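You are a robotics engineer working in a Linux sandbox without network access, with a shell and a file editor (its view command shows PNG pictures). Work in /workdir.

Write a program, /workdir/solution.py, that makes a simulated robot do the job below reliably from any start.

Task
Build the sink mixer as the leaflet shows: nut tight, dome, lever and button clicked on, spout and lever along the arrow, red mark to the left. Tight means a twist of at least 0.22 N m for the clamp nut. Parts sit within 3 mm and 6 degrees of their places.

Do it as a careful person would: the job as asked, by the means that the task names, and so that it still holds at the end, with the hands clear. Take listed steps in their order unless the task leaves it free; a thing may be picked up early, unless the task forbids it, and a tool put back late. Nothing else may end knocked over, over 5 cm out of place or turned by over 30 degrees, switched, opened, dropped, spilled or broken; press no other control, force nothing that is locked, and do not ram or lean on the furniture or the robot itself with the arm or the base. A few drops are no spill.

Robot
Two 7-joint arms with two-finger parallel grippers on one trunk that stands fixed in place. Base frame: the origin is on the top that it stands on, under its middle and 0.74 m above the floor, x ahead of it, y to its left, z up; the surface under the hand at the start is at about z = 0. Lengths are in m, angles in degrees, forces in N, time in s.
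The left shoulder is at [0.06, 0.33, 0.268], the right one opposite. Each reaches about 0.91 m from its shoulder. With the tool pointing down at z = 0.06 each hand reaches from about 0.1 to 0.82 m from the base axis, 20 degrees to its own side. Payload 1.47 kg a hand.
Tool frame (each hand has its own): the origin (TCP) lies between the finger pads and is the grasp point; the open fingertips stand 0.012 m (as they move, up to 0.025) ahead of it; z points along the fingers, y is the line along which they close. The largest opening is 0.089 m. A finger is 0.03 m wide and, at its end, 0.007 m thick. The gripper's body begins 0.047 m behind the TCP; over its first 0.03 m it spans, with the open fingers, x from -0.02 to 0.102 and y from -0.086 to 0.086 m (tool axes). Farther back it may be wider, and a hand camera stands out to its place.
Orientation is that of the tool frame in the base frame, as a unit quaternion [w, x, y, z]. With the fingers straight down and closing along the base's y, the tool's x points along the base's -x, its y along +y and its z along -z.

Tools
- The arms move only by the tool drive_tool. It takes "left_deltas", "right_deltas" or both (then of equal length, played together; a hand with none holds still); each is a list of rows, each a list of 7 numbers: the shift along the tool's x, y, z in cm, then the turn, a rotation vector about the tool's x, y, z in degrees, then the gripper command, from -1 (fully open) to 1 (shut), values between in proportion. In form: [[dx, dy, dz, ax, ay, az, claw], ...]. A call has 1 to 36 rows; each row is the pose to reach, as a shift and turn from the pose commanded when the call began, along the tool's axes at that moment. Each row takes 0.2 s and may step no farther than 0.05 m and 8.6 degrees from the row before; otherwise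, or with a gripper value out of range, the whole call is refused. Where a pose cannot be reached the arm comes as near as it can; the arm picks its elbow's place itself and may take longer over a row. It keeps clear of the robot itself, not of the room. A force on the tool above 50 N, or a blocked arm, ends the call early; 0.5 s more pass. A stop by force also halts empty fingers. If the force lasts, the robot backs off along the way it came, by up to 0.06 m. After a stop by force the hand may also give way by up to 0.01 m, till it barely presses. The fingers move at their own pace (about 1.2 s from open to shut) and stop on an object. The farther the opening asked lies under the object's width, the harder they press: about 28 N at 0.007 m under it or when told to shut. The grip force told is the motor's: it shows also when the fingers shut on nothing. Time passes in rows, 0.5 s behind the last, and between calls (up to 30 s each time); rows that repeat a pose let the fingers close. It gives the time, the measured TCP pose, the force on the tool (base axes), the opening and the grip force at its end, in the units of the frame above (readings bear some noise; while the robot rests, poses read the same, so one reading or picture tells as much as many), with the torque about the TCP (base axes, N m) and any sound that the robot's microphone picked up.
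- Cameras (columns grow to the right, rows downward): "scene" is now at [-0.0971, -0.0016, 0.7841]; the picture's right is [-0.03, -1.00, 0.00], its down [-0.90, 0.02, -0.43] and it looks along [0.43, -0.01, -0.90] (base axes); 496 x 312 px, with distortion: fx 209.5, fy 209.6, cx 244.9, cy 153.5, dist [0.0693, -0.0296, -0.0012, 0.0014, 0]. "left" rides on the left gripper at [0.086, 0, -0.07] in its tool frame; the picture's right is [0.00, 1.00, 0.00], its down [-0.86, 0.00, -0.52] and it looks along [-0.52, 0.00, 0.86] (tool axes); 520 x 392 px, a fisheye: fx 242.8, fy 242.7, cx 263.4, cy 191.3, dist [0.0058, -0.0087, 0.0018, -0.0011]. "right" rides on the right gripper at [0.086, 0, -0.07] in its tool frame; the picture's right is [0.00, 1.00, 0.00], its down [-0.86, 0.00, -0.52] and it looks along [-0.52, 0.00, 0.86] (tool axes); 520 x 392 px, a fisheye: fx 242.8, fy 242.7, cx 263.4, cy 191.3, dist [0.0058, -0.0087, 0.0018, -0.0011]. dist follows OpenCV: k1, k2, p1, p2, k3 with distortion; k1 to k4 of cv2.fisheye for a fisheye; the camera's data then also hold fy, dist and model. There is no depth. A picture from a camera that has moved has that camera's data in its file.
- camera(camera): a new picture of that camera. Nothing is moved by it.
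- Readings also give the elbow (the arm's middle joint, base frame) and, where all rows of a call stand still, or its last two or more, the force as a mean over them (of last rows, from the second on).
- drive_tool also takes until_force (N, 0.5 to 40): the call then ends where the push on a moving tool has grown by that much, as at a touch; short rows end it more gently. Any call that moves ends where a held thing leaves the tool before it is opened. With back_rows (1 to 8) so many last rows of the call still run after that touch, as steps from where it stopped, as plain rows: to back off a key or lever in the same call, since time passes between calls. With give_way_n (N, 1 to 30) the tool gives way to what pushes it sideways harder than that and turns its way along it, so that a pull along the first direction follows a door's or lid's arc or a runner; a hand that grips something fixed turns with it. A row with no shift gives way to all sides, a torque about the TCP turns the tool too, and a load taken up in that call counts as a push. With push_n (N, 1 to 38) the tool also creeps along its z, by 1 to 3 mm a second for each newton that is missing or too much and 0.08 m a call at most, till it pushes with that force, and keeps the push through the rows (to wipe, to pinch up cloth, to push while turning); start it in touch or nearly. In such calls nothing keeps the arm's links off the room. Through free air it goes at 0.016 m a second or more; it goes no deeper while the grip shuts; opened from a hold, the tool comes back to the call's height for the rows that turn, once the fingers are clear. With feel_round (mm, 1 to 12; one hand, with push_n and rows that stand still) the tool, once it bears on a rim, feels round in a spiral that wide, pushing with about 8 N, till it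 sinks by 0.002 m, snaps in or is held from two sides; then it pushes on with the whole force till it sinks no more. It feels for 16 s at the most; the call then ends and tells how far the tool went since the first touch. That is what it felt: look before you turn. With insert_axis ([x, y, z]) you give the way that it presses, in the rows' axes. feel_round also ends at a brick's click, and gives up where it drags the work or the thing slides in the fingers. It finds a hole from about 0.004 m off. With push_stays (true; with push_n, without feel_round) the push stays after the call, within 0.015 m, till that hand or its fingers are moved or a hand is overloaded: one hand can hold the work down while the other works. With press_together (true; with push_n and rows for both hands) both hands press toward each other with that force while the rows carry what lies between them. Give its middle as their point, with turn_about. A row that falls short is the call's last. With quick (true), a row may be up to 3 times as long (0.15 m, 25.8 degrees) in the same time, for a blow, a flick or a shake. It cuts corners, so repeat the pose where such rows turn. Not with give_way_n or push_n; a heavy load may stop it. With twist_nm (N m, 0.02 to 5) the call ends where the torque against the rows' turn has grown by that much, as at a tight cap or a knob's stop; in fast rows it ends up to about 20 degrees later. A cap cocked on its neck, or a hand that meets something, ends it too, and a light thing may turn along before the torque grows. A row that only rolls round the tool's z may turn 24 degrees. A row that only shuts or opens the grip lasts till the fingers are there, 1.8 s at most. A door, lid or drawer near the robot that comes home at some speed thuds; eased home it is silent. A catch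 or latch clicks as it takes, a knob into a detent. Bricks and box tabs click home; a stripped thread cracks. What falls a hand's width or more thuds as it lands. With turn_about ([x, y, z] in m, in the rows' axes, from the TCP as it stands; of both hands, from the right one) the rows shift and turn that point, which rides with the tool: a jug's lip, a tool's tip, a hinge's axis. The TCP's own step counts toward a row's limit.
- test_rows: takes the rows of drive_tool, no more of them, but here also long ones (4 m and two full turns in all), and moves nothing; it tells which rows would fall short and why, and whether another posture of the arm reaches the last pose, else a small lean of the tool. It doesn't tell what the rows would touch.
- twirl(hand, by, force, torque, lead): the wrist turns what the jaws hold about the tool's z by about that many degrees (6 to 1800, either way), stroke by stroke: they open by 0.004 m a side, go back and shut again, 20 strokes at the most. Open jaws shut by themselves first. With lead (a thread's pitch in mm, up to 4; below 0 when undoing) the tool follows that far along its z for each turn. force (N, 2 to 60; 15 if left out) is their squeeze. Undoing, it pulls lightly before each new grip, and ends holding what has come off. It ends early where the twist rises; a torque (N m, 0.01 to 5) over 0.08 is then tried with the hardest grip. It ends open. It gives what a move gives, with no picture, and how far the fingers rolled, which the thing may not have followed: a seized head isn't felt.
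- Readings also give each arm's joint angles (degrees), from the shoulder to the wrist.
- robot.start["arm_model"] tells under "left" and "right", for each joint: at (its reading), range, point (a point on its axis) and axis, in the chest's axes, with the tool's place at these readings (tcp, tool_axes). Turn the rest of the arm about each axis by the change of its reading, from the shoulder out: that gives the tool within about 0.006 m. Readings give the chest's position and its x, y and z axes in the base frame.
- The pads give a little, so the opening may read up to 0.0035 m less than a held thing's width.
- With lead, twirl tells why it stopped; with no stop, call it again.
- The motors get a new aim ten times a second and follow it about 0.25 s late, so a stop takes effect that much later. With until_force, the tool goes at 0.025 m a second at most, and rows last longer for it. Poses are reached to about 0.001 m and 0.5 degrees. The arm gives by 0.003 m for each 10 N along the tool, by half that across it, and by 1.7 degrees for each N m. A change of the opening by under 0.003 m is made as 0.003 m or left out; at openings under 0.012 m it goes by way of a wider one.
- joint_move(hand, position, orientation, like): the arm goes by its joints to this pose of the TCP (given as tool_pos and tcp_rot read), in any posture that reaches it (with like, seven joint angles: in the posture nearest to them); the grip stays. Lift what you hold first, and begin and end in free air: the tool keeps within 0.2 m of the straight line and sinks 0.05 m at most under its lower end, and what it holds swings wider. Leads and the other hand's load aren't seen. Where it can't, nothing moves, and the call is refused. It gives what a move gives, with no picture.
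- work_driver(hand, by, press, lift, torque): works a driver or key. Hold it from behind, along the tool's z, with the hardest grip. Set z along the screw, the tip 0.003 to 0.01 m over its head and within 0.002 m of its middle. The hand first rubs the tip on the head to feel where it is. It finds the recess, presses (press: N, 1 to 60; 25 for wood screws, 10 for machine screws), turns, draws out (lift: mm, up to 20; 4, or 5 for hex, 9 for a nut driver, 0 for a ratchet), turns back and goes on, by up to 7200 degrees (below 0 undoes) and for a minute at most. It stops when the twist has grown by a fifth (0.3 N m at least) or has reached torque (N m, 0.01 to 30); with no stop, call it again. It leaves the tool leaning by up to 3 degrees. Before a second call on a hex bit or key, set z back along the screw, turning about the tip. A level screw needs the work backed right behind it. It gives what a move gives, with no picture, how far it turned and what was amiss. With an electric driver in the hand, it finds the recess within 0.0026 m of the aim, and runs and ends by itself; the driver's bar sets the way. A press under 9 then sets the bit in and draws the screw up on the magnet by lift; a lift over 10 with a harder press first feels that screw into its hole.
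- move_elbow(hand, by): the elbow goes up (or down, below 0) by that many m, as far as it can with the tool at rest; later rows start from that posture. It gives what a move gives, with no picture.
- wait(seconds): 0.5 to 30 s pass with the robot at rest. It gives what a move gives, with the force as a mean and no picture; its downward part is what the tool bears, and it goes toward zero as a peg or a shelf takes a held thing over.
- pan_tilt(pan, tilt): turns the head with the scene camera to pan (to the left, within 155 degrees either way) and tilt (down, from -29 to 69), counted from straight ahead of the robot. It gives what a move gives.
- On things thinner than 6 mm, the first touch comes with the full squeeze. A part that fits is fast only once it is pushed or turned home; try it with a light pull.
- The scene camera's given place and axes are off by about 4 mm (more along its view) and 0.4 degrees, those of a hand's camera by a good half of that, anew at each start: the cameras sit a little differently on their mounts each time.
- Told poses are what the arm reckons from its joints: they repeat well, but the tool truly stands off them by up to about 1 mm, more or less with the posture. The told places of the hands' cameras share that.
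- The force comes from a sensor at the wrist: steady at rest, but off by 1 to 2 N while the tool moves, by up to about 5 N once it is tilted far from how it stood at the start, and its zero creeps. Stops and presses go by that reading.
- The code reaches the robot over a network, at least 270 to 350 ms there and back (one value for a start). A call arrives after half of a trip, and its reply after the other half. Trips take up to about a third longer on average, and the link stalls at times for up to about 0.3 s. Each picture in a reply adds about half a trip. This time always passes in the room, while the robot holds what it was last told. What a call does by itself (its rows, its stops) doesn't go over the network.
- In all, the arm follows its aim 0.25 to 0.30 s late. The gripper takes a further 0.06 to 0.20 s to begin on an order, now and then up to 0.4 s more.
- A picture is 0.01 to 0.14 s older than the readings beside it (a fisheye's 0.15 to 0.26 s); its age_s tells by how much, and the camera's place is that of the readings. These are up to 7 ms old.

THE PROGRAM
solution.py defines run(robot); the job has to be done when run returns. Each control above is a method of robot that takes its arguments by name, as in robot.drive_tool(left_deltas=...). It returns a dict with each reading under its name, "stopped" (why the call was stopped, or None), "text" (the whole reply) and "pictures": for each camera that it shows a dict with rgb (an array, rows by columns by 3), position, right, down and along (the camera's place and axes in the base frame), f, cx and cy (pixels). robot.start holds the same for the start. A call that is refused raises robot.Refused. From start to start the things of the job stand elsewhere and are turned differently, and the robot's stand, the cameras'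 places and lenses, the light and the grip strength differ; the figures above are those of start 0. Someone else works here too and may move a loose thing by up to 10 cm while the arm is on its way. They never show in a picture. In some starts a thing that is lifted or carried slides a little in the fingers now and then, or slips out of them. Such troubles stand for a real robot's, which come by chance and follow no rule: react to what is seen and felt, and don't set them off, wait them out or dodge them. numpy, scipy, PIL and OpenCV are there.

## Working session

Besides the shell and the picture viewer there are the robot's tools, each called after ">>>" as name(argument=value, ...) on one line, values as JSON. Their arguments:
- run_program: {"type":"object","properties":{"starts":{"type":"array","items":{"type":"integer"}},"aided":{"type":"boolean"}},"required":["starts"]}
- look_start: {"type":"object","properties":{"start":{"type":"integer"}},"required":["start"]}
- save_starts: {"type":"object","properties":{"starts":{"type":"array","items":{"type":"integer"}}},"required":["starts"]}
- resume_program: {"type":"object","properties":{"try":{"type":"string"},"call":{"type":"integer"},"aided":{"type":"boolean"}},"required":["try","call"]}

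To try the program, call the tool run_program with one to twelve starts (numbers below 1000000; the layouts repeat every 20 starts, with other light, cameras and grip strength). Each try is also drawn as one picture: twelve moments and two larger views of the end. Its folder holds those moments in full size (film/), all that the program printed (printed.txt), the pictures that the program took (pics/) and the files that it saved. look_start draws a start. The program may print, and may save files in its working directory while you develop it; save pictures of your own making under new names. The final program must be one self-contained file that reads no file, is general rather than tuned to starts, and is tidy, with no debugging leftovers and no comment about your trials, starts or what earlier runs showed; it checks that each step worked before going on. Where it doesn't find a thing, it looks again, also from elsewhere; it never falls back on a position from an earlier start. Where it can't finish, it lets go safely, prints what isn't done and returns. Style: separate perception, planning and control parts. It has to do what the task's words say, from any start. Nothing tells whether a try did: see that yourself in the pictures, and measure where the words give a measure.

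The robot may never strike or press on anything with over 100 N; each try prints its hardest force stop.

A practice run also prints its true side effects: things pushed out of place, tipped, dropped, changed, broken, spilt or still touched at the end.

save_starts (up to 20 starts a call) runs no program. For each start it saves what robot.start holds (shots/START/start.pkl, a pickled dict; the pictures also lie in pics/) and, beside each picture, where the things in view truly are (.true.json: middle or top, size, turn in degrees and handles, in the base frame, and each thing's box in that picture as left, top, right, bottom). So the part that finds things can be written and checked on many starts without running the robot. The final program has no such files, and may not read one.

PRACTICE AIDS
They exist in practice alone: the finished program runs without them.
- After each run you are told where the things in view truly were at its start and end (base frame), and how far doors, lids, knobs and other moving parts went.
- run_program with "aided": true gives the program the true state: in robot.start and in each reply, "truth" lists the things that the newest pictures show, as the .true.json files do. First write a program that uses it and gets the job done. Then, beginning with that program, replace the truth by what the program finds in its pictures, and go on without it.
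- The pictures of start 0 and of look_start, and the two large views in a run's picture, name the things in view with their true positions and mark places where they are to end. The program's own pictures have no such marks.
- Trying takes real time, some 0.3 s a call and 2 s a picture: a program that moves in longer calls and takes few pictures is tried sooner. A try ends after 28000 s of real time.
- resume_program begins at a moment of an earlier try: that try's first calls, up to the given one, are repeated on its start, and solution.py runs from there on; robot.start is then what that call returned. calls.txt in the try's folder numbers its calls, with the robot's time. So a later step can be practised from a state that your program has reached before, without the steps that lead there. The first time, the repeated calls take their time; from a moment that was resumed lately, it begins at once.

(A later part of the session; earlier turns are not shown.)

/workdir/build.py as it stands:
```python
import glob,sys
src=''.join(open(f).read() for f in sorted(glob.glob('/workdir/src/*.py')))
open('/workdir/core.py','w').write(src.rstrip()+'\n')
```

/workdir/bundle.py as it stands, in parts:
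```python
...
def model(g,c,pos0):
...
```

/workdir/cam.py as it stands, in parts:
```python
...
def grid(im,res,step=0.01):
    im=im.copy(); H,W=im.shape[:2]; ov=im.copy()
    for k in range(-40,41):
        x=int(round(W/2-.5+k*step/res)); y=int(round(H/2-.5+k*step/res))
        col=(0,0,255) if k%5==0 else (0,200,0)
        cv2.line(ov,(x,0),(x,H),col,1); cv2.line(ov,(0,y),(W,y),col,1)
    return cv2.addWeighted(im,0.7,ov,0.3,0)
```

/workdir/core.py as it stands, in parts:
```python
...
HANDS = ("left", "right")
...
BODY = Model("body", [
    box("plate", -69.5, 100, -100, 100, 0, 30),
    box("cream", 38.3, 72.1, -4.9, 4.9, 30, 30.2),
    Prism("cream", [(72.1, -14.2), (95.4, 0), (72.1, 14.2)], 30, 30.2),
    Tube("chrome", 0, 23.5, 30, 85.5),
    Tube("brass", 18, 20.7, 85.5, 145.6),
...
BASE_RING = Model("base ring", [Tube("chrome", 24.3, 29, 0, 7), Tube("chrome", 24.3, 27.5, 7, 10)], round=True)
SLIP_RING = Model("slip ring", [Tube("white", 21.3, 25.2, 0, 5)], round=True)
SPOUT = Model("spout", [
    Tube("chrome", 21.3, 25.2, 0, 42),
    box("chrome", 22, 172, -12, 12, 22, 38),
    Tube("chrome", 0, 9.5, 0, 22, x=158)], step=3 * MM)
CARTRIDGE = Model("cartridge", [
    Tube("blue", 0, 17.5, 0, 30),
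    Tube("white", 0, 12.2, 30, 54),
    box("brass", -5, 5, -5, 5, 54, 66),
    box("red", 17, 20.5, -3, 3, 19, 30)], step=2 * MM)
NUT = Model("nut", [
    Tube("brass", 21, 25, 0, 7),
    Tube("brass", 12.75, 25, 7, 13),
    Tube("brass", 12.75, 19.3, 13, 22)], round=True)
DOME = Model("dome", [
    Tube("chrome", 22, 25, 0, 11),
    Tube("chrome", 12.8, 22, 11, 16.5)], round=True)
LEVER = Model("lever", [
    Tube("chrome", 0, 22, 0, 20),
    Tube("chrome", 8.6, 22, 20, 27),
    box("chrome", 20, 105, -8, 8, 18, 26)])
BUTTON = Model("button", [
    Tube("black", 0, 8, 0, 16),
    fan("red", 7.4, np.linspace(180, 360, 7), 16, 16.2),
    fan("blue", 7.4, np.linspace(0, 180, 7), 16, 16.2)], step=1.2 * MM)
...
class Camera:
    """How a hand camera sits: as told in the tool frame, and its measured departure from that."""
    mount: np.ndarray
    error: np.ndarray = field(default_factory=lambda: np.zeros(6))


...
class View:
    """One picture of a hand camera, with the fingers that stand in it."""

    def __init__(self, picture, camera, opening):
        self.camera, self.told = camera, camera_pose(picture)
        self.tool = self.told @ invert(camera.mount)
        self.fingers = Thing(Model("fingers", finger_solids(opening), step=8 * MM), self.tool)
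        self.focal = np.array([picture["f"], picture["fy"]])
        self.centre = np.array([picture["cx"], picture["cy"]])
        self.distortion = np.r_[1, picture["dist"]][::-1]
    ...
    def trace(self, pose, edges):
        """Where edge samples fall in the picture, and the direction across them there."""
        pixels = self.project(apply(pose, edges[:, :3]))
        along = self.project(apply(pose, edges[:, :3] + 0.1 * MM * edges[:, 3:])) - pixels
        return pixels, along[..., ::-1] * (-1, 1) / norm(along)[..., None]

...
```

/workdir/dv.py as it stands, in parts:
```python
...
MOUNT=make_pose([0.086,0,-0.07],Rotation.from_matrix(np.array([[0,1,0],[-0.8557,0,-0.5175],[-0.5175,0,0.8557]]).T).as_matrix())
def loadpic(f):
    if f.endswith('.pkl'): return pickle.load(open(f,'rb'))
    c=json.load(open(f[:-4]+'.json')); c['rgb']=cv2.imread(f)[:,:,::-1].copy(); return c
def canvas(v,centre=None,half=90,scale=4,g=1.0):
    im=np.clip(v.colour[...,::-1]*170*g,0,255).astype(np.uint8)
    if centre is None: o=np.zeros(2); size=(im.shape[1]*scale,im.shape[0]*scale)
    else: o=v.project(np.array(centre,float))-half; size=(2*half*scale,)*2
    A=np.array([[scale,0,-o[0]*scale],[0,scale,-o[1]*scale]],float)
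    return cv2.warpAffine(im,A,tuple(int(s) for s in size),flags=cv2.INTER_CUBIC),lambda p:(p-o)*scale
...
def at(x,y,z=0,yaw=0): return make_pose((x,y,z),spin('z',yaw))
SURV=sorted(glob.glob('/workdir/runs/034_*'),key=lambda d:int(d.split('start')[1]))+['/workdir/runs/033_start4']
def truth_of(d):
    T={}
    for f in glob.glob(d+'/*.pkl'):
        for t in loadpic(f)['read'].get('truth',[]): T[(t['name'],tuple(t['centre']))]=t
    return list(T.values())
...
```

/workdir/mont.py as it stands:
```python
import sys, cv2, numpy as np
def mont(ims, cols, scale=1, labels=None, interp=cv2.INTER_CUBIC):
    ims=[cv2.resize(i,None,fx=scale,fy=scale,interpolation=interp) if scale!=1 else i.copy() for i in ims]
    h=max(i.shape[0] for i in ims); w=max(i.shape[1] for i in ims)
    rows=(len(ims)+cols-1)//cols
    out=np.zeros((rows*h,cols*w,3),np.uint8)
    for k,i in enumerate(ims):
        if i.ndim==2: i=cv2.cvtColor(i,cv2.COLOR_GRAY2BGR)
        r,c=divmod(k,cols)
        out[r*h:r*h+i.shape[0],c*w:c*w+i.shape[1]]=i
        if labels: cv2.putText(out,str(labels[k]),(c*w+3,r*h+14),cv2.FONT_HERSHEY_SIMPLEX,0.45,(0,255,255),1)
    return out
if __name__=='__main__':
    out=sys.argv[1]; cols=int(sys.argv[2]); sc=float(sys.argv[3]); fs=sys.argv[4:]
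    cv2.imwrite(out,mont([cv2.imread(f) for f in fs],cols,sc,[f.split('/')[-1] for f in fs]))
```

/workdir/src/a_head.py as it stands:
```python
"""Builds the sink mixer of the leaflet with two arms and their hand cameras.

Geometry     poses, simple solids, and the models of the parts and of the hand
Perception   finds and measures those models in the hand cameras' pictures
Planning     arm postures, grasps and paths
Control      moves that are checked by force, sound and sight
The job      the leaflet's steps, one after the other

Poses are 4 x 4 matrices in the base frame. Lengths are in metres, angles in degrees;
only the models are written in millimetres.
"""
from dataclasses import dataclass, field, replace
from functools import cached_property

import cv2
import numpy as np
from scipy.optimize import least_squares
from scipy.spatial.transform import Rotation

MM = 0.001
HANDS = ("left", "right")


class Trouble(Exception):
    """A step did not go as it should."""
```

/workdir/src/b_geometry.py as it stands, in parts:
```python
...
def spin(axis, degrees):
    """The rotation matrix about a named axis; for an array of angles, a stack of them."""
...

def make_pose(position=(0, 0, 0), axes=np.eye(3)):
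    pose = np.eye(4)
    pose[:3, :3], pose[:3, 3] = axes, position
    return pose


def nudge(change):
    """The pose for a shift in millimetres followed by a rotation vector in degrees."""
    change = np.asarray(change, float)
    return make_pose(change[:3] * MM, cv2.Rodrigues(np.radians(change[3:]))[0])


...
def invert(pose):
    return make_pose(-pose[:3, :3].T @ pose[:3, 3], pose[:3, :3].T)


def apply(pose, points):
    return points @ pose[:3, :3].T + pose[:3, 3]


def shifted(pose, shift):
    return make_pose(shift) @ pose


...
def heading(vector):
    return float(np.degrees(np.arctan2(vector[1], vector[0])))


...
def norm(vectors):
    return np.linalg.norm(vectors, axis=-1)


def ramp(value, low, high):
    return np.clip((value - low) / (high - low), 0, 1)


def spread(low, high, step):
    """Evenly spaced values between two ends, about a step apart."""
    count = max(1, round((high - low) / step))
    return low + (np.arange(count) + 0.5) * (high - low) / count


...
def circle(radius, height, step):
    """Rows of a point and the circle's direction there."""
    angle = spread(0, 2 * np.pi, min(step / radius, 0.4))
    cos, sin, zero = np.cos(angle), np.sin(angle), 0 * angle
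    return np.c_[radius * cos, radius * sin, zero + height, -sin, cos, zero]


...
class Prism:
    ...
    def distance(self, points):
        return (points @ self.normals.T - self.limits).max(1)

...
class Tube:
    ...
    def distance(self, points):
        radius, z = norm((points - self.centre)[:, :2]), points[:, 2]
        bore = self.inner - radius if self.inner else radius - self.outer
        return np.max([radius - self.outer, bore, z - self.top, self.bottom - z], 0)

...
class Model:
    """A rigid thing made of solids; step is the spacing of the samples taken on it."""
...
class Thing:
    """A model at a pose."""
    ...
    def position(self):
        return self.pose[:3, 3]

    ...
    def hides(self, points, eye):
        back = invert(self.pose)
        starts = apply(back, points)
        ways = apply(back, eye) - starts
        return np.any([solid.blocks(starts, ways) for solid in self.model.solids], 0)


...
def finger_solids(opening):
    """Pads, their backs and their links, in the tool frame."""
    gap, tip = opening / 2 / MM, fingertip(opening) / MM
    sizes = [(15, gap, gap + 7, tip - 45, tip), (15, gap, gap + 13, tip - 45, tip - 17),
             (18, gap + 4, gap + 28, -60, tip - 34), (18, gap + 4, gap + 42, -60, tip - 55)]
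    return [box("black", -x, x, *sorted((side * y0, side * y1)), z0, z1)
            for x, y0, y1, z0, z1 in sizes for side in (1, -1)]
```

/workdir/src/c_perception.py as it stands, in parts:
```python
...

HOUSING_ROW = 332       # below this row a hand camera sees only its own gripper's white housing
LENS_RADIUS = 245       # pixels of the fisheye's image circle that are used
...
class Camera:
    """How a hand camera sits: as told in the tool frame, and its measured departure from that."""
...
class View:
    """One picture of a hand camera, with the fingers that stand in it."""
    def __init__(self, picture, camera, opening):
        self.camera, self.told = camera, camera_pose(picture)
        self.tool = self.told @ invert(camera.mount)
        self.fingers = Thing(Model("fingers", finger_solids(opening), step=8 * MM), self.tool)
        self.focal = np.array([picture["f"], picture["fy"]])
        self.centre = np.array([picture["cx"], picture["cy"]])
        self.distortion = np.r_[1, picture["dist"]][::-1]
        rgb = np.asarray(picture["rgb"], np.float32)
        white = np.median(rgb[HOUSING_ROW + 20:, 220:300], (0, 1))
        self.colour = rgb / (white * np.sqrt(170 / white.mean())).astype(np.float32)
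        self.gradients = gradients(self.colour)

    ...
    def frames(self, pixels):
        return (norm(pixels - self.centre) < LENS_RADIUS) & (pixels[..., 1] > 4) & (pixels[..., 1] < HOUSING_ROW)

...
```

```bash
cd /workdir && python3 - <<'E'
import re
s=open('src/c_perception.py').read()
s=s.replace("HOUSING_ROW = 332       # below this row a hand camera sees only its own gripper's white housing","HOUSING_ROWS = 322, 378  # the gripper's white housing may show from the first row on, and fills the second")
s=s.replace("pixels[..., 1] < HOUSING_ROW)","pixels[..., 1] < HOUSING_ROWS[0])")
s=s.replace("rgb[HOUSING_ROW + 20:, 220:300]","rgb[HOUSING_ROWS[1]:, 220:300]").replace("rgb / (white * np.sqrt(170 / white.mean())).astype(np.float32)","rgb / (170 * white / white.mean())")
open('src/c_perception.py','w').write(s)
s=open('src/b_geometry.py').read()
s=s.replace("""    sizes = [(15, gap, gap + 7, tip - 45, tip), (15, gap, gap + 13, tip - 45, tip - 17),
             (18, gap + 4, gap + 28, -60, tip - 34), (18, gap + 4, gap + 42, -60, tip - 55)]""",
"""    sizes = [(15, gap, gap + 7, tip - 45, tip), (15, gap, gap + 11, tip - 45, tip - 17),
             (17, gap + 2, gap + 21, -60, tip - 42), (18, gap + 2, gap + 36, -60, tip - 55)]""")
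open('src/b_geometry.py','w').write(s)
E
python3 build.py; cat >> dv.py <<'E'
def views_of(d,cams=None):
    cams=cams or {h:Camera(MOUNT) for h in HANDS}
    out={}
    for h in HANDS:
        out[h]=[]
        for k in range(8):
            p=loadpic(f'{d}/{h}{k}.pkl'); out[h].append(View(p,cams[h],p['read'][h+'_width']))
    return out
E
python3 - <<'E'
from dv import *
ims=[]
for d,h,k in [(SURV[12],'left',3),(SURV[3],'right',1),(SURV[2],'left',0),(SURV[7],'right',5)]:
    v=views_of(d)[h][k]; c=v.colour
    r,g,b=np.moveaxis(np.log(cv2.GaussianBlur(c,(0,0),0.7)+0.03),-1,0)
    ims+= [canvas(v,scale=1)[0],cv2.applyColorMap((ramp(b-r,-0.6,0.4)*255).astype(np.uint8),cv2.COLORMAP_TURBO),cv2.applyColorMap((ramp(c.mean(-1),0,1.25)*255).astype(np.uint8),cv2.COLORMAP_TURBO)]
bar=cv2.applyColorMap(np.tile(np.linspace(0,255,500).astype(np.uint8),(12,1)),cv2.COLORMAP_TURBO)
for i in range(0,500,50): bar[6:,i]=0
ims[1][320:332,10:510]=bar
cv2.imwrite('v/m.png',mont([i[:335] for i in ims],3,1.1))
E
```

```text
Traceback (most recent call last):
  File "<stdin>", line 4, in <module>
  File "/workdir/dv.py", line 47, in views_of
    p=loadpic(f'{d}/{h}{k}.pkl'); out[h].append(View(p,cams[h],p['read'][h+'_width']))
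                                                               ~~~~~~~~~^^^^^^^^^^^^
KeyError: 'left_width'
```

View /workdir/v/m.png

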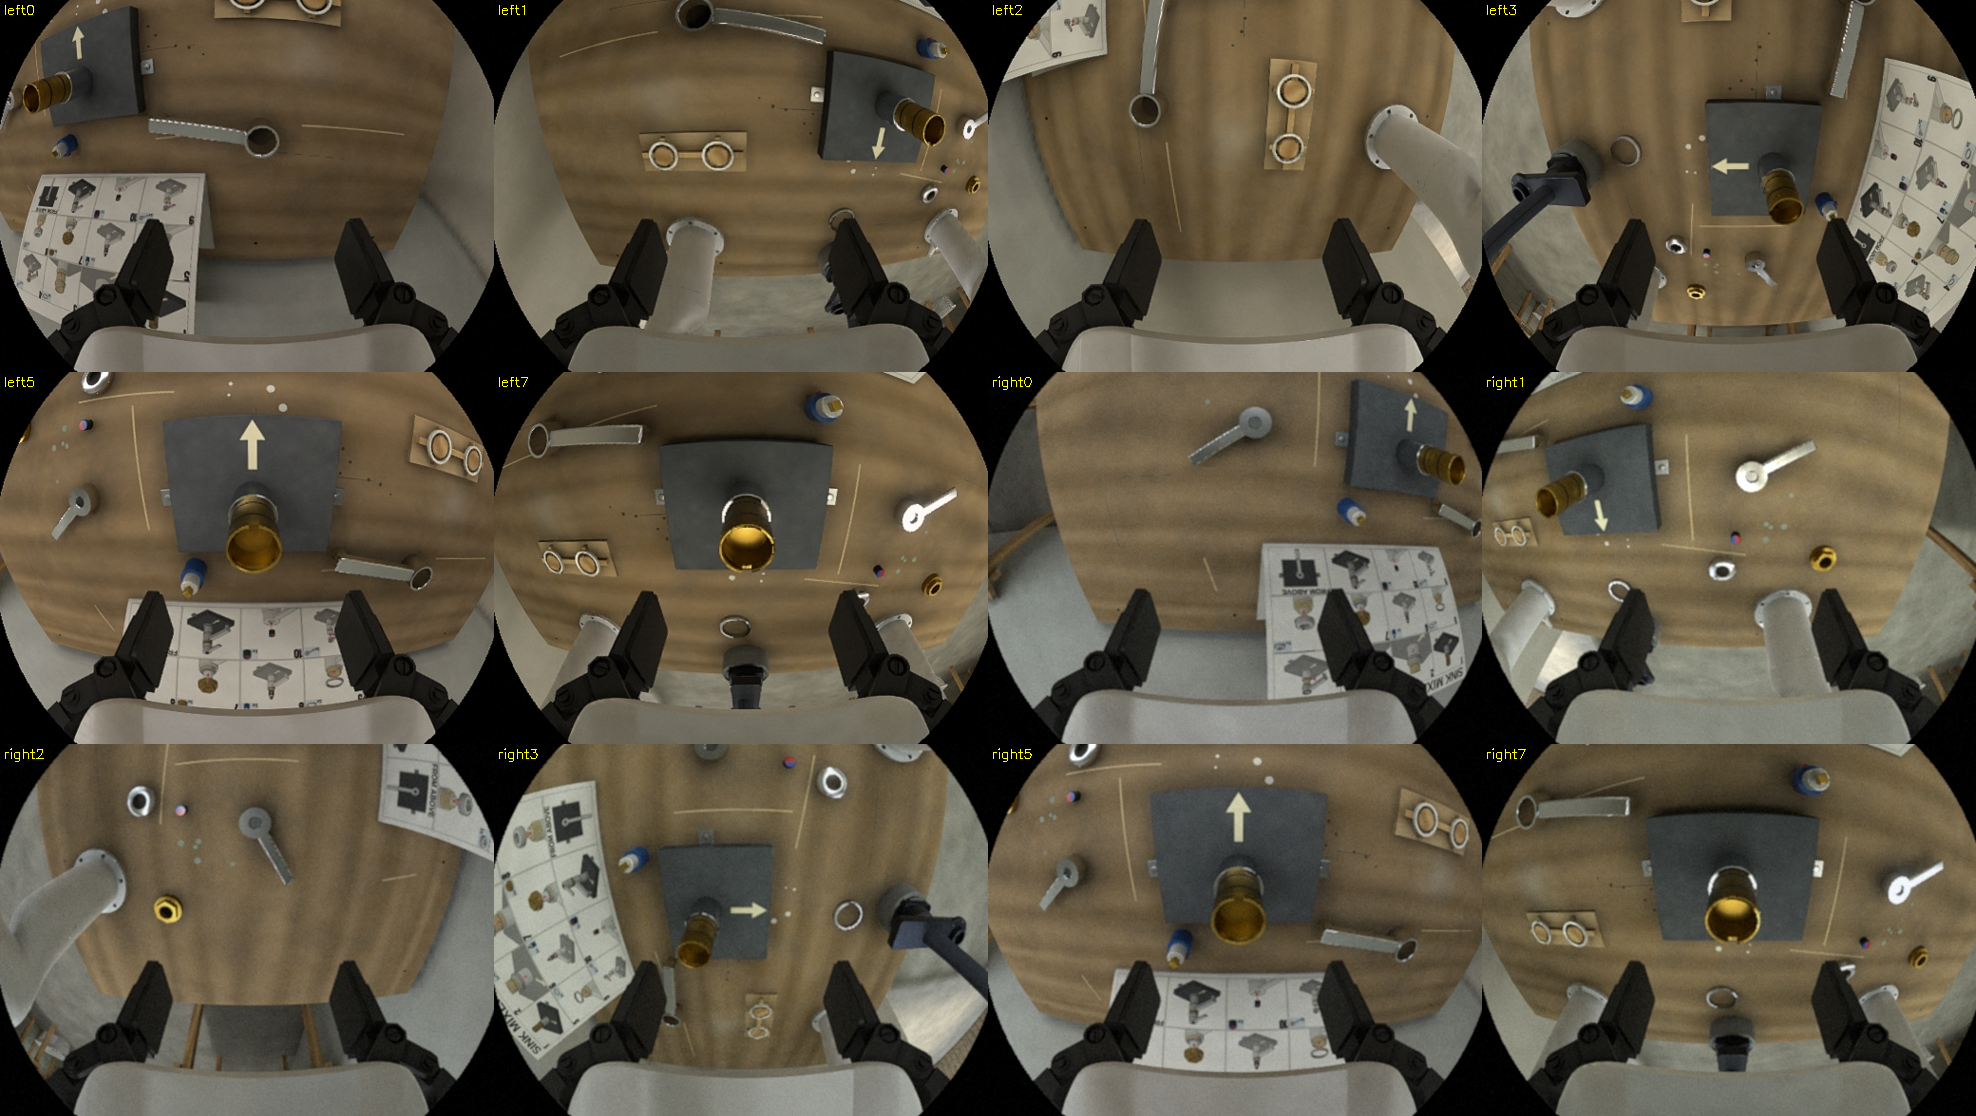

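```bash
cd /workdir && sed -i "s/p\['read'\]\[h+'_width'\]/0.0887/" dv.py && python3 - <<'E'
from dv import *
ims=[]
for d,h,k in [(SURV[12],'left',3),(SURV[3],'right',1),(SURV[2],'left',0),(SURV[7],'right',5)]:
    v=views_of(d)[h][k]; c=v.colour
    r,g,b=np.moveaxis(np.log(cv2.GaussianBlur(c,(0,0),0.7)+0.03),-1,0)
    ims+= [canvas(v,scale=1)[0],cv2.applyColorMap((ramp(b-r,-0.6,0.4)*255).astype(np.uint8),cv2.COLORMAP_TURBO),cv2.applyColorMap((ramp(c.mean(-1),0,1.25)*255).astype(np.uint8),cv2.COLORMAP_TURBO)]
bar=cv2.applyColorMap(np.tile(np.linspace(0,255,500).astype(np.uint8),(12,1)),cv2.COLORMAP_TURBO)
for i in range(0,500,50): bar[6:,i]=0
ims[1][270:282,10:510]=bar
cv2.imwrite('v/m.png',mont([i[:285] for i in ims],3,1.0))
E
```

```text
(no output)
```

View /workdir/v/m.png

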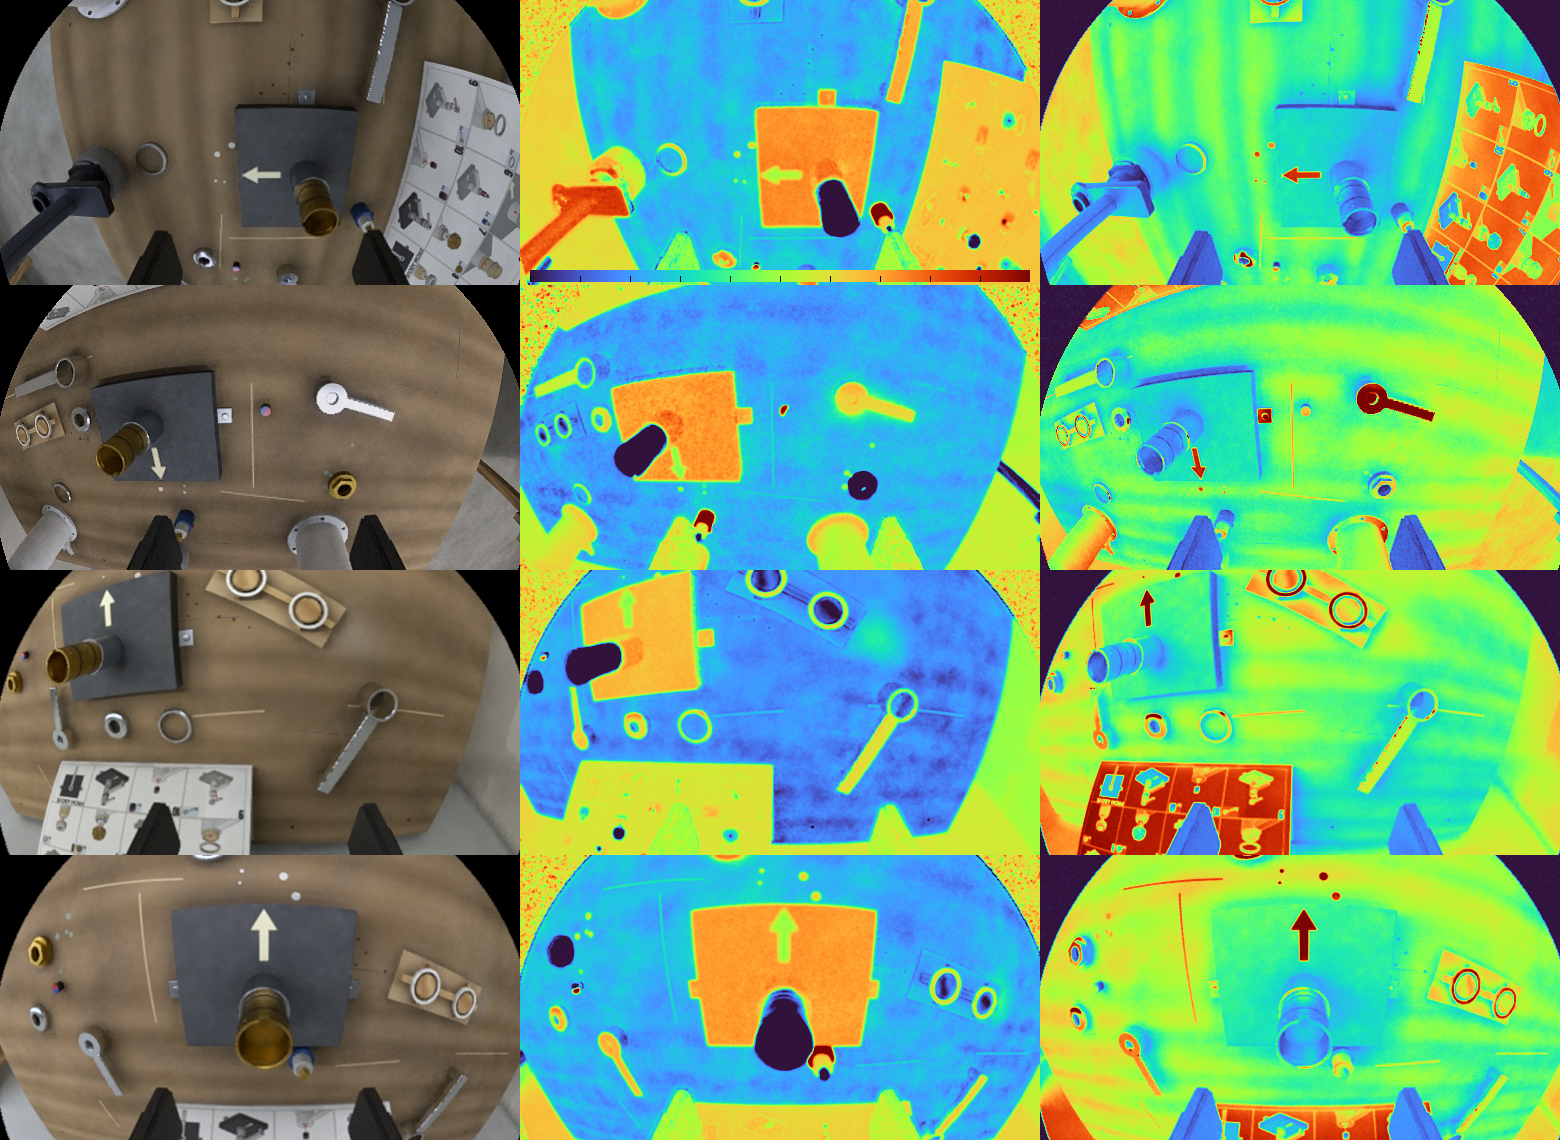

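```bash
cd /workdir && cat > src/c_perception.py <<'E'
# ======================================================================================
# Perception
# ======================================================================================

HOUSING_ROWS = 322, 378  # the gripper's white housing may show from the first row on and fills the second
LENS_RADIUS = 250        # pixels of the fisheye's image circle that are used
PAINTS = ("chrome", "white", "plate", "cream", "brass", "blue", "red", "black")


def camera_pose(picture):
    axes = np.column_stack([picture["right"], picture["down"], picture["along"]])
    return make_pose(picture["position"], Rotation.from_matrix(axes).as_matrix())


@dataclass(eq=False)
class Camera:
    """How a hand camera sits: as told in the tool frame, and its measured departure from that."""
    mount: np.ndarray
    error: np.ndarray = field(default_factory=lambda: np.zeros(6))


def paint_maps(colour):
    """How much each pixel of a white-balanced picture looks like each of the PAINTS."""
    red, green, blue = np.moveaxis(np.log(colour + 0.03), -1, 0)
    cool, light = blue - red, colour.mean(-1)
    grey = ramp(cool, -0.28, -0.1) * ramp(cool, 0.5, 0.3)
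    return np.stack([grey * ramp(light, 0.25, 0.45), grey * ramp(light, 0.5, 0.8),
                     grey * ramp(light, 0.8, 0.6), ramp(light, 0.7, 1.0), ramp(green - blue, 0.4, 0.65),
                     ramp(cool, 0.2, 0.5), ramp(red - green, 0.25, 0.5), ramp(light, 0.35, 0.2)], -1)


def gradients(colour):
    """How hue and lightness change along the picture's rows and down its columns."""
    red, green, blue = np.moveaxis(np.log(cv2.GaussianBlur(colour, (0, 0), 0.6) + 0.25), -1, 0)
    channels = np.stack([1.5 * (blue - red), 1.5 * (red - green), green], -1)
    return [cv2.Sobel(channels, cv2.CV_32F, *order, scale=1 / 8) for order in ((1, 0), (0, 1))]


def lookup(image, pixels):
    flat = pixels.reshape(-1, pixels.shape[-2], 2).astype(np.float32)
    return cv2.remap(image, flat, None, cv2.INTER_LINEAR).reshape(pixels.shape[:-1] + image.shape[2:])


class View:
    """One picture of a hand camera, with the fingers that stand in it."""

    def __init__(self, picture, camera, opening):
        self.camera, self.told = camera, camera_pose(picture)
        self.tool = self.told @ invert(camera.mount)
        self.fingers = Thing(Model("fingers", finger_solids(opening)), self.tool)
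        self.focal = np.array([picture["f"], picture["fy"]])
        self.centre = np.array([picture["cx"], picture["cy"]])
        self.distortion = np.r_[1, picture["dist"]][::-1]
        rgb = np.asarray(picture["rgb"], np.float32)
        white = np.median(rgb[HOUSING_ROWS[1]:, 220:300], (0, 1))
        self.colour = rgb / (170 * white / white.mean())
        self.paints, self.gradients = paint_maps(self.colour), gradients(self.colour)

    @property
    def pose(self):
        return self.told @ nudge(self.camera.error)

    @property
    def eye(self):
        return self.pose[:3, 3]

    def project(self, points):
        seen = apply(invert(self.pose), points)
        radius = norm(seen[..., :2]) + 1e-12
        angle = np.arctan2(radius, seen[..., 2])
        scale = angle * np.polyval(self.distortion, angle ** 2) / radius
        return self.centre + self.focal * seen[..., :2] * scale[..., None]

    def sees(self, points, things):
        pixels = self.project(points)
        seen = (norm(pixels - self.centre) < LENS_RADIUS) & (pixels[:, 1] > 4) & (pixels[:, 1] < HOUSING_ROWS[0])
        for thing in (self.fingers, *things):
            seen[seen] = ~thing.hides(points[seen], self.eye)
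        return seen

    def edges(self, thing, others):
        """The thing's visible edge samples in its own frame: rows of a point and a direction."""
        edges = thing.model.edges(apply(invert(thing.pose), self.eye))
        return edges[self.sees(apply(thing.pose, edges[:, :3]), (thing, *others))]

    def trace(self, pose, edges):
        """Where edge samples fall in the picture, and the direction across them there."""
        pixels = self.project(apply(pose, edges[:, :3]))
        along = self.project(apply(pose, edges[:, :3] + 0.1 * MM * edges[:, 3:])) - pixels
        return pixels, along[..., ::-1] * (-1, 1) / norm(along)[..., None]

    def contrast(self, pixels, across):
        """How much of an edge there is at the pixels that runs square to the given directions."""
        dx, dy = (lookup(image, pixels) for image in self.gradients)
        cos, sin = across[..., :1], across[..., 1:]
        return (norm(dx * cos + dy * sin) - norm(dy * cos - dx * sin)).clip(0)

    def nearest_edges(self, pose, edges, reach):
        """For each edge sample the likeliest edge within so many pixels: place, direction across, weight."""
        pixels, across = self.trace(pose, edges)
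        steps = np.linspace(-reach, reach, 25)
        profile = self.contrast(pixels[:, None] + steps[:, None] * across[:, None], across[:, None])
        before, middle, after = profile[:, :-2], profile[:, 1:-1], profile[:, 2:]
        peaks = (middle > before) & (middle >= after)
        merit = peaks * clarity(middle) * np.exp(-(steps[1:-1] / reach) ** 2)
        best = merit.argmax(1)
        return pixels + steps[best + 1, None] * across, across, merit.max(1)


def clarity(contrast):
    """From 0 for grain and noise to 1 for a plain edge."""
    return contrast ** 2 / (contrast ** 2 + 0.04 ** 2)


def edge_support(views, thing, others=()):
    """The share of the thing's visible edges that the pictures show, nearer pictures counting more."""
    shown = total = 1e-9
    for view in views:
        edges = view.edges(thing, others)
        if len(edges):
            weight = norm(view.eye - thing.position) ** -2
            shown += weight * view.nearest_edges(thing.pose, edges, 1.2)[2].sum()
            total += weight * len(edges)
    return shown / total if total > 1 else 0.0


def fit_edges(views, thing, leeway, others=(), frame=None, camera=None, reaches=(4, 3, 2, 2, 1.5, 1.5)):
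    """The thing, moved till its edges lie on those in the pictures.

    leeway tells how far it may be off in each of the six ways of nudge, in the given frame or
    else its own. If a camera is given, how that sits is measured along with it.
    """
    frame = thing.pose if frame is None else frame
    leeway = np.r_[leeway, (3, 3, 4, 0.3, 0.3, 0.3) if camera else (0,) * 6]
    free = np.flatnonzero(leeway)
    change = np.r_[np.zeros(6), camera.error if camera else np.zeros(6)]

    def moved(change):
        if camera:
            camera.error = change[6:]
        return Thing(thing.model, frame @ nudge(change[:6]) @ invert(frame) @ thing.pose)

    def misses(change):
        pose = moved(change).pose
        return np.concatenate([((view.project(apply(pose, edges[:, :3])) - found) * across).sum(1)
                               for view, edges, found, across, _ in matches])

    visible = [(view, edges) for view in views if len(edges := view.edges(thing, others))]
    for reach in reaches if visible else ():
        matches = [(view, edges, *view.nearest_edges(moved(change).pose, edges, reach)) for view, edges in visible]
        miss = misses(change)
        slopes = np.column_stack([(misses(change + 0.01 * np.eye(12)[i]) - miss) / 0.01 for i in free])
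        merit, step = np.concatenate([match[-1] for match in matches]), np.zeros(len(free))
        for _ in range(5):
            weighted = slopes.T * merit / (1 + ((miss + slopes @ step) / (0.3 * reach)) ** 2)
            step = -np.linalg.solve(weighted @ slopes + np.diag(leeway[free] ** -2.0),
                                    weighted @ miss + change[free] / leeway[free] ** 2)
        change[free] += step
    return moved(change)


class Overview:
    """Pictures laid onto level planes, to search a stretch of the table for a model's paints."""
    COARSE = 5

    def __init__(self, views, low, high, cell, screens=()):
        self.views, self.cell, self.screens, self.levels = views, cell, screens, {}
        counts = np.ceil((np.asarray(high) - low) / cell / self.COARSE).astype(int)
        self.coarse = low + (np.moveaxis(np.indices(counts), 0, -1) + 0.5) * self.COARSE * cell
        self.grid = self.enlarged(self.coarse)

    def enlarged(self, image):
        return cv2.resize(image.astype(np.float32), None, fx=self.COARSE, fy=self.COARSE)

    def level(self, height):
        """The maps of all paints at about this height, as the nearest pictures show them."""
        index = round(height / self.cell)
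        if index not in self.levels:
            points = np.dstack([self.coarse, np.full(self.coarse.shape[:2], index * self.cell)])
            paints, total = 0, 1e-6
            for view in self.views:
                seen = view.sees(points.reshape(-1, 3), self.screens).reshape(points.shape[:2])
                weight = (self.enlarged(seen) > 0.99) * self.enlarged(norm(points - view.eye) ** -4)
                paints = paints + lookup(view.paints, self.enlarged(view.project(points))) * weight[..., None]
                total = total + weight
            self.levels[index] = np.moveaxis(paints, -1, 0) / total
        return self.levels[index]

    def scores(self, marks, margin):
        """For each cell, the weighted sum of the paints that lie at the marks round it."""
        points, paints, weights = marks
        rows, columns = np.array(self.grid.shape[:2]) - 2 * margin
        total = np.zeros((rows, columns), np.float32)
        cells = np.round(points[:, :2] / self.cell).astype(int) + margin
        for (i, j), height, paint, weight in zip(cells, points[:, 2], paints, weights):
            total += np.float32(weight) * self.level(height)[paint, i:i + rows, j:j + columns]
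        return total

    def search(self, model, rest, headings=None, count=4):
        """The best places for a model that lies in the pose rest, turned any way: (score, thing) pairs."""
        points, paints, weights = stencil(model, rest)
        middle = np.r_[(points[:, :2].min(0) + points[:, :2].max(0)) / 2, 0]
        radius = norm((points - middle)[:, :2]).max()
        if headings is None:
            upright = model.round and abs(rest[2, 2]) > 0.99
            headings = [0] if upright else spread(0, 360, min(30, np.degrees(2.5 * self.cell / radius)))
        margin = int(radius / self.cell) + 1
        maps = np.array([self.scores(((points - middle) @ spin("z", angle).T, paints, weights), margin)
                         for angle in headings])
        best, found = maps.max(0), []
        for _ in range(count):
            i, j = np.unravel_index(best.argmax(), best.shape)
            place = make_pose(np.r_[self.grid[i + margin, j + margin], 0], spin("z", headings[maps[:, i, j].argmax()]))
            found.append((float(best[i, j]), Thing(model, place @ shifted(rest, -middle))))
            cv2.circle(best, (int(j), int(i)), int(0.02 / self.cell), -1, -1)
        return found


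def stencil(model, rest):
    """Marks for a lying model: its paints where it shows from above, and their lack just beside it."""
    points, normals, paints = model.skin
    points, footprint = apply(rest, points), apply(rest, model.points)[:, :2]
    shown = (normals @ rest[2, :3] > 0.5) & ~Thing(model, rest).hides(points, np.array([0, 0, 99.0]))
    points, paints = points[shown], np.array([PAINTS.index(paint) for paint in paints[shown]])
    low, high = footprint.min(0) - 0.01, footprint.max(0) + 0.01
    beside = np.array([[x, y] for x in spread(low[0], high[0], 3 * MM) for y in spread(low[1], high[1], 3 * MM)])
    gap = cdist(beside, footprint).min(1)
    beside = beside[(gap > 2.2 * MM + model.step) & (gap < 7 * MM + model.step)]
    random = np.random.default_rng(0)
    inner, outer = random.permutation(len(points))[:120], random.permutation(len(beside))[:80]
    nearest = cdist(beside[outer], points[:, :2]).argmin(1)
    return (np.r_[points[inner], np.c_[beside[outer], points[nearest, 2]]], np.r_[paints[inner], paints[nearest]],
            np.r_[np.full(len(inner), 1 / len(inner)), np.full(len(outer), -1 / len(outer))])


E
sed -i 's/^from scipy.optimize import least_squares/from scipy.spatial.distance import cdist/' src/a_head.py; python3 build.py
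cat > t_body.py <<'E'
from dv import *
import time
for d in SURV[:13]:
    t0=time.time(); cams={h:Camera(MOUNT) for h in HANDS}; V=views_of(d,cams)
    ov=Overview(V['left'][:4],np.array([0,-0.45]),(0.75,0.45),0.006)
    (sc,body),(s2,_)=ov.search(BODY,np.eye(4),count=2); t1=time.time()
    out=f"{d.split('_')[1]:9s} {sc:.2f} {s2:.2f} {body.position[:2]*1000} {heading(body.pose[:,0]):.0f} {t1-t0:.1f}s"
    for h in HANDS:
        b=fit_edges(V[h][3:],body,(10,10,0,0,0,5),reaches=(10,8,5))
        b=fit_edges(V[h][3:],b,(10,10,0,0,0,5),camera=cams[h],reaches=(6,5,4,3,2,1.5,1.5))
        out+=f" | {b.position[:2]*1000} {heading(b.pose[:,0]):.1f} {cams[h].error} {edge_support(V[h][3:],b):.2f}"
    print(out,f'{time.time()-t1:.1f}s')
E
python3 t_body.py
```

```text
start0    0.77 0.67 [360.25  57.  ] 180 0.9s | [360.25  51.14] -179.9 [ 1.22  1.41 -6.94 -0.07  0.15 -0.21] 0.62 | [359.37  50.12] -179.7 [-3.58  0.87  1.   -0.24 -0.03 -0.02] 0.64 0.6s
start21   0.78 0.72 [360.25 -45.  ] 180 0.7s | [359.4 -51.2] -179.9 [-1.04 -0.83 -2.76 -0.47  0.1  -0.25] 0.54 | [359.25 -50.79] -179.8 [-0.29  0.72  1.64 -0.04  0.11 -0.08] 0.59 0.6s
start42   0.82 0.70 [360.25  51.  ] 180 0.8s | [360.2   51.03] -179.9 [-0.37  0.08 -0.59  0.03  0.12 -0.19] 0.60 | [360.14  51.64] -179.9 [-0.88 -1.22  1.    0.08  0.22  0.07] 0.60 0.7s
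start63   0.78 0.69 [306.25 -39.  ] 180 0.7s | [307.97 -48.85] 179.9 [ 2.1   0.41 -2.71 -0.22  0.42  0.11] 0.64 | [309.7  -49.97] -179.8 [-1.23  0.52 -1.31 -0.22  0.08 -0.12] 0.65 0.5s
start85   0.79 0.70 [360.25   3.  ] 180 0.6s | [360.31  -0.92] 180.0 [-0.01  1.63 -0.4  -0.17  0.12 -0.45] 0.56 | [359.86  -1.16] 179.9 [ 1.   -1.4  -1.94 -0.08  0.09 -0.17] 0.60 0.6s
start106  0.77 0.71 [306.25 -33.  ] 180 0.7s | [309.24 -45.11] 179.8 [ 0.15  1.08 -2.31  0.24  0.04  0.24] 0.30 | [309.84 -40.68] 179.8 [ 0.08  0.38 -1.34 -0.19  0.21  0.27] 0.29 0.7s
start127  0.76 0.72 [360.25 -81.  ] 180 0.9s | [361.82 -93.19] -179.8 [ 1.08  2.25 -1.47  0.52 -0.46 -0.6 ] 0.30 | [359.89 -84.5 ] -179.8 [ 0.08  0.13 -0.07 -0.02  0.12 -0.04] 0.24 0.7s
start149  0.79 0.70 [360.25   3.  ] 180 0.8s | [360.84  -0.61] 179.9 [-1.22  0.85 -1.94 -0.03  0.17 -0.19] 0.63 | [361.13  -0.59] 179.8 [-0.86  0.28 -3.01  0.09 -0.    0.04] 0.60 0.7s
start172  0.78 0.73 [360.25 -45.  ] 180 0.9s | [360.35 -51.97] 179.9 [ 2.29  0.45 -0.8  -0.01 -0.16  0.03] 0.66 | [360.41 -50.98] -179.9 [-2.84  1.2  -1.88 -0.16  0.24 -0.12] 0.55 0.7s
start193  0.79 0.64 [312.25  57.  ] 180 0.7s | [311.16  50.29] -179.9 [ 0.15  0.47 -2.05 -0.2   0.28 -0.25] 0.63 | [310.33  50.63] -179.8 [-0.79  0.69  0.69 -0.03  0.03 -0.05] 0.65 0.7s
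start216  0.75 0.71 [360.25 -45.  ] 180 0.7s | [359.29 -50.53] -179.9 [-3.59 -0.16 -6.61  0.07  0.07 -0.4 ] 0.66 | [360.07 -49.8 ] 179.9 [-0.07 -0.01 -4.58  0.17 -0.08  0.12] 0.55 0.6s
start239  0.80 0.65 [360.25  99.  ] 180 0.7s | [360.68  99.87] 179.9 [ 1.78  0.76 -2.88 -0.18  0.15 -0.05] 0.64 | [360.24 100.17] -180.0 [ 1.29  1.65 -4.34 -0.11  0.13 -0.01] 0.60 0.7s
start4    0.78 0.70 [360.25   3.  ] 180 0.7s | [360.32  -0.81] 180.0 [-1.07  0.76  0.97 -0.13 -0.21  0.1 ] 0.63 | [360.59   0.03] 179.8 [ 0.02  1.18 -2.47 -0.3  -0.03  0.08] 0.55 0.6s
```

```bash
cd /workdir && cat >> dv.py <<'E'
def calibrated(d):
    cams={h:Camera(MOUNT) for h in HANDS}; V=views_of(d,cams); B={}
    ov=Overview(V['left'][:4],np.array([0,-0.45]),(0.75,0.45),0.006)
    body=ov.search(BODY,np.eye(4),count=1)[0][1]
    for h in HANDS:
        b=fit_edges(V[h][3:],body,(10,10,0,0,0,5),reaches=(20,14,10,8,5))
        B[h]=fit_edges(V[h][3:],b,(10,10,0,0,0,5),camera=cams[h],reaches=(6,5,4,3,2,1.5,1.5))
    return V,B,cams
E
cat > t_parts.py <<'E'
from dv import *
import time
for d in SURV[:13]:
    V,B,cams=calibrated(d); views=V['left']+V['right']; t0=time.time()
    T=[t for t in map(true_thing,truth_of(d)) if t]
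    ov=Overview(views,np.array([-0.05,-0.65]),(0.75,0.65),0.0025,[B['left']])
    out=f"{d.split('_')[1]:9s}"
    for m,z in [(SPOUT,0),(LEVER,0),(CARTRIDGE,0),(NUT,0),(DOME,0),(BASE_RING,0),(SLIP_RING,0.018),(BUTTON,0)]:
        res=ov.search(m,at(0,0,z),count=5)
        good=[];bad=[]
        for sc,th in res:
            e=min(norm(t.position-th.position) for t in T if t.model is m)
            (good if e<0.012 else bad).append((sc,e,th))
        other=[b for b in bad if min(t.distance(b[2].points).min() for t in T)>0.003]
        out+=f" |{m.name[:4]} "+','.join(f'{g[0]:.2f}({g[1]*1000:.0f})' for g in good[:2 if m is SLIP_RING else 1])+f" x{bad[0][0]:.2f}"+(f"/{other[0][0]:.2f}" if other else '')
    print(out,f'{time.time()-t0:.0f}s',flush=True)
E
python3 t_parts.py
```

```text
start0    |spou 0.89(1) x0.80 |leve 0.88(0) x0.66 |cart 0.47(1) x0.35/0.35 |nut 0.56(3) x0.19/0.06 |dome 0.81(3) x0.45/0.37 |base 0.70(0) x0.40/0.40 |slip 0.86(1),0.81(3) x0.28/0.28 |butt 0.57(1) x0.35 20s
start21   |spou 0.96(2) x0.79 |leve 0.94(2) x0.61 |cart 0.53(2) x0.35/0.35 |nut 0.54(7) x0.20 |dome 0.84(4) x0.44/0.36 |base 0.88(4) x0.41/0.41 |slip 0.99(2),0.98(3) x0.29/0.26 |butt 0.74(1) x0.36 20s
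start42   |spou 0.92(3) x0.80 |leve 0.96(1) x0.54 |cart 0.51(3) x0.35/0.35 |nut 0.63(5) x0.16 |dome 0.87(3) x0.55/0.38 |base 0.88(3) x0.36/0.36 |slip 0.95(2),0.91(2) x0.26/0.25 |butt 0.61(2) x0.37 17s
start63   |spou 0.91(1) x0.81 |leve 0.89(1) x0.63 |cart 0.45(0) x0.35/0.35 |nut 0.55(7) x0.23 |dome 0.84(1) x0.46/0.35 |base 0.74(4) x0.29/0.29 |slip 0.95(3),0.89(3) x0.27/0.27 |butt 0.62(1) x0.35 17s
start85   |spou 0.97(1) x0.82 |leve 0.89(1) x0.61 |cart 0.47(2) x0.35/0.35 |nut 0.59(6) x0.19 |dome 0.91(4) x0.43/0.36 |base 0.89(1) x0.37/0.37 |slip 0.97(1),0.92(2) x0.31/0.25 |butt 0.63(1) x0.36 19s
start106  |spou 0.96(1) x0.82 |leve 0.91(1) x0.65 |cart 0.42(1) x0.35/0.35 |nut 0.55(9) x0.22 |dome 0.87(2) x0.43/0.35 |base 0.88(2) x0.45/0.45 |slip 0.98(2),0.96(1) x0.28/0.26 |butt 0.47(2) x0.41 19s
start127  |spou 0.91(2) x0.76 |leve 0.92(1) x0.62 |cart 0.51(3) x0.35/0.35 |nut 0.58(8) x0.21 |dome 0.80(2) x0.45/0.35 |base 0.72(1) x0.40/0.40 |slip 0.95(1),0.88(2) x0.24/0.24 |butt 0.51(0) x0.37 20s
start149  |spou 0.87(4) x0.80 |leve 0.93(4) x0.55/0.52 |cart 0.52(2) x0.35/0.35 |nut 0.55(9) x0.19 |dome 0.85(3) x0.39/0.39 |base 0.87(1) x0.38/0.31 |slip 0.96(1),0.93(2) x0.31/0.29 |butt 0.61(0) x0.42 16s
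start172  |spou 0.92(2) x0.79 |leve 0.92(1) x0.67 |cart 0.50(2) x0.35/0.35 |nut 0.53(10) x0.18 |dome 0.86(3) x0.43/0.34 |base 0.76(2) x0.29/0.29 |slip 0.82(0),0.81(2) x0.24/0.24 |butt 0.58(1) x0.33/0.15 15s
start193  |spou 0.88(3) x0.77 |leve 0.93(3) x0.62 |cart 0.50(1) x0.35/0.35 |nut 0.60(8) x0.22 |dome 0.84(1) x0.53/0.33 |base 0.82(2) x0.36/0.36 |slip 0.86(1),0.84(2) x0.27/0.27 |butt 0.49(1) x0.32 16s
start216  |spou 0.90(1) x0.79 |leve 0.89(1) x0.61 |cart 0.49(1) x0.35/0.35 |nut 0.60(7) x0.19 |dome 0.88(2) x0.47/0.36 |base 0.83(2) x0.37/0.37 |slip 0.89(2),0.80(4) x0.25/0.25 |butt 0.61(1) x0.33 23s
start239  |spou 0.94(2) x0.74 |leve 0.91(2) x0.64 |cart 0.52(0) x0.36/0.36 |nut 0.74(5) x0.30 |dome 0.88(1) x0.54/0.34 |base 0.73(1) x0.40/0.40 |slip 0.85(1),0.82(2) x0.28/0.24 |butt 0.74(1) x0.37 20s
start4    |spou 0.88(3) x0.74 |leve 0.90(1) x0.61 |cart 0.48(1) x0.35/0.35 |nut 0.57(7) x0.22 |dome 0.85(2) x0.44/0.38 |base 0.72(2) x0.35/0.35 |slip 0.85(0),0.78(1) x0.31/0.31 |butt 0.53(1) x0.35/0.12 18s
```

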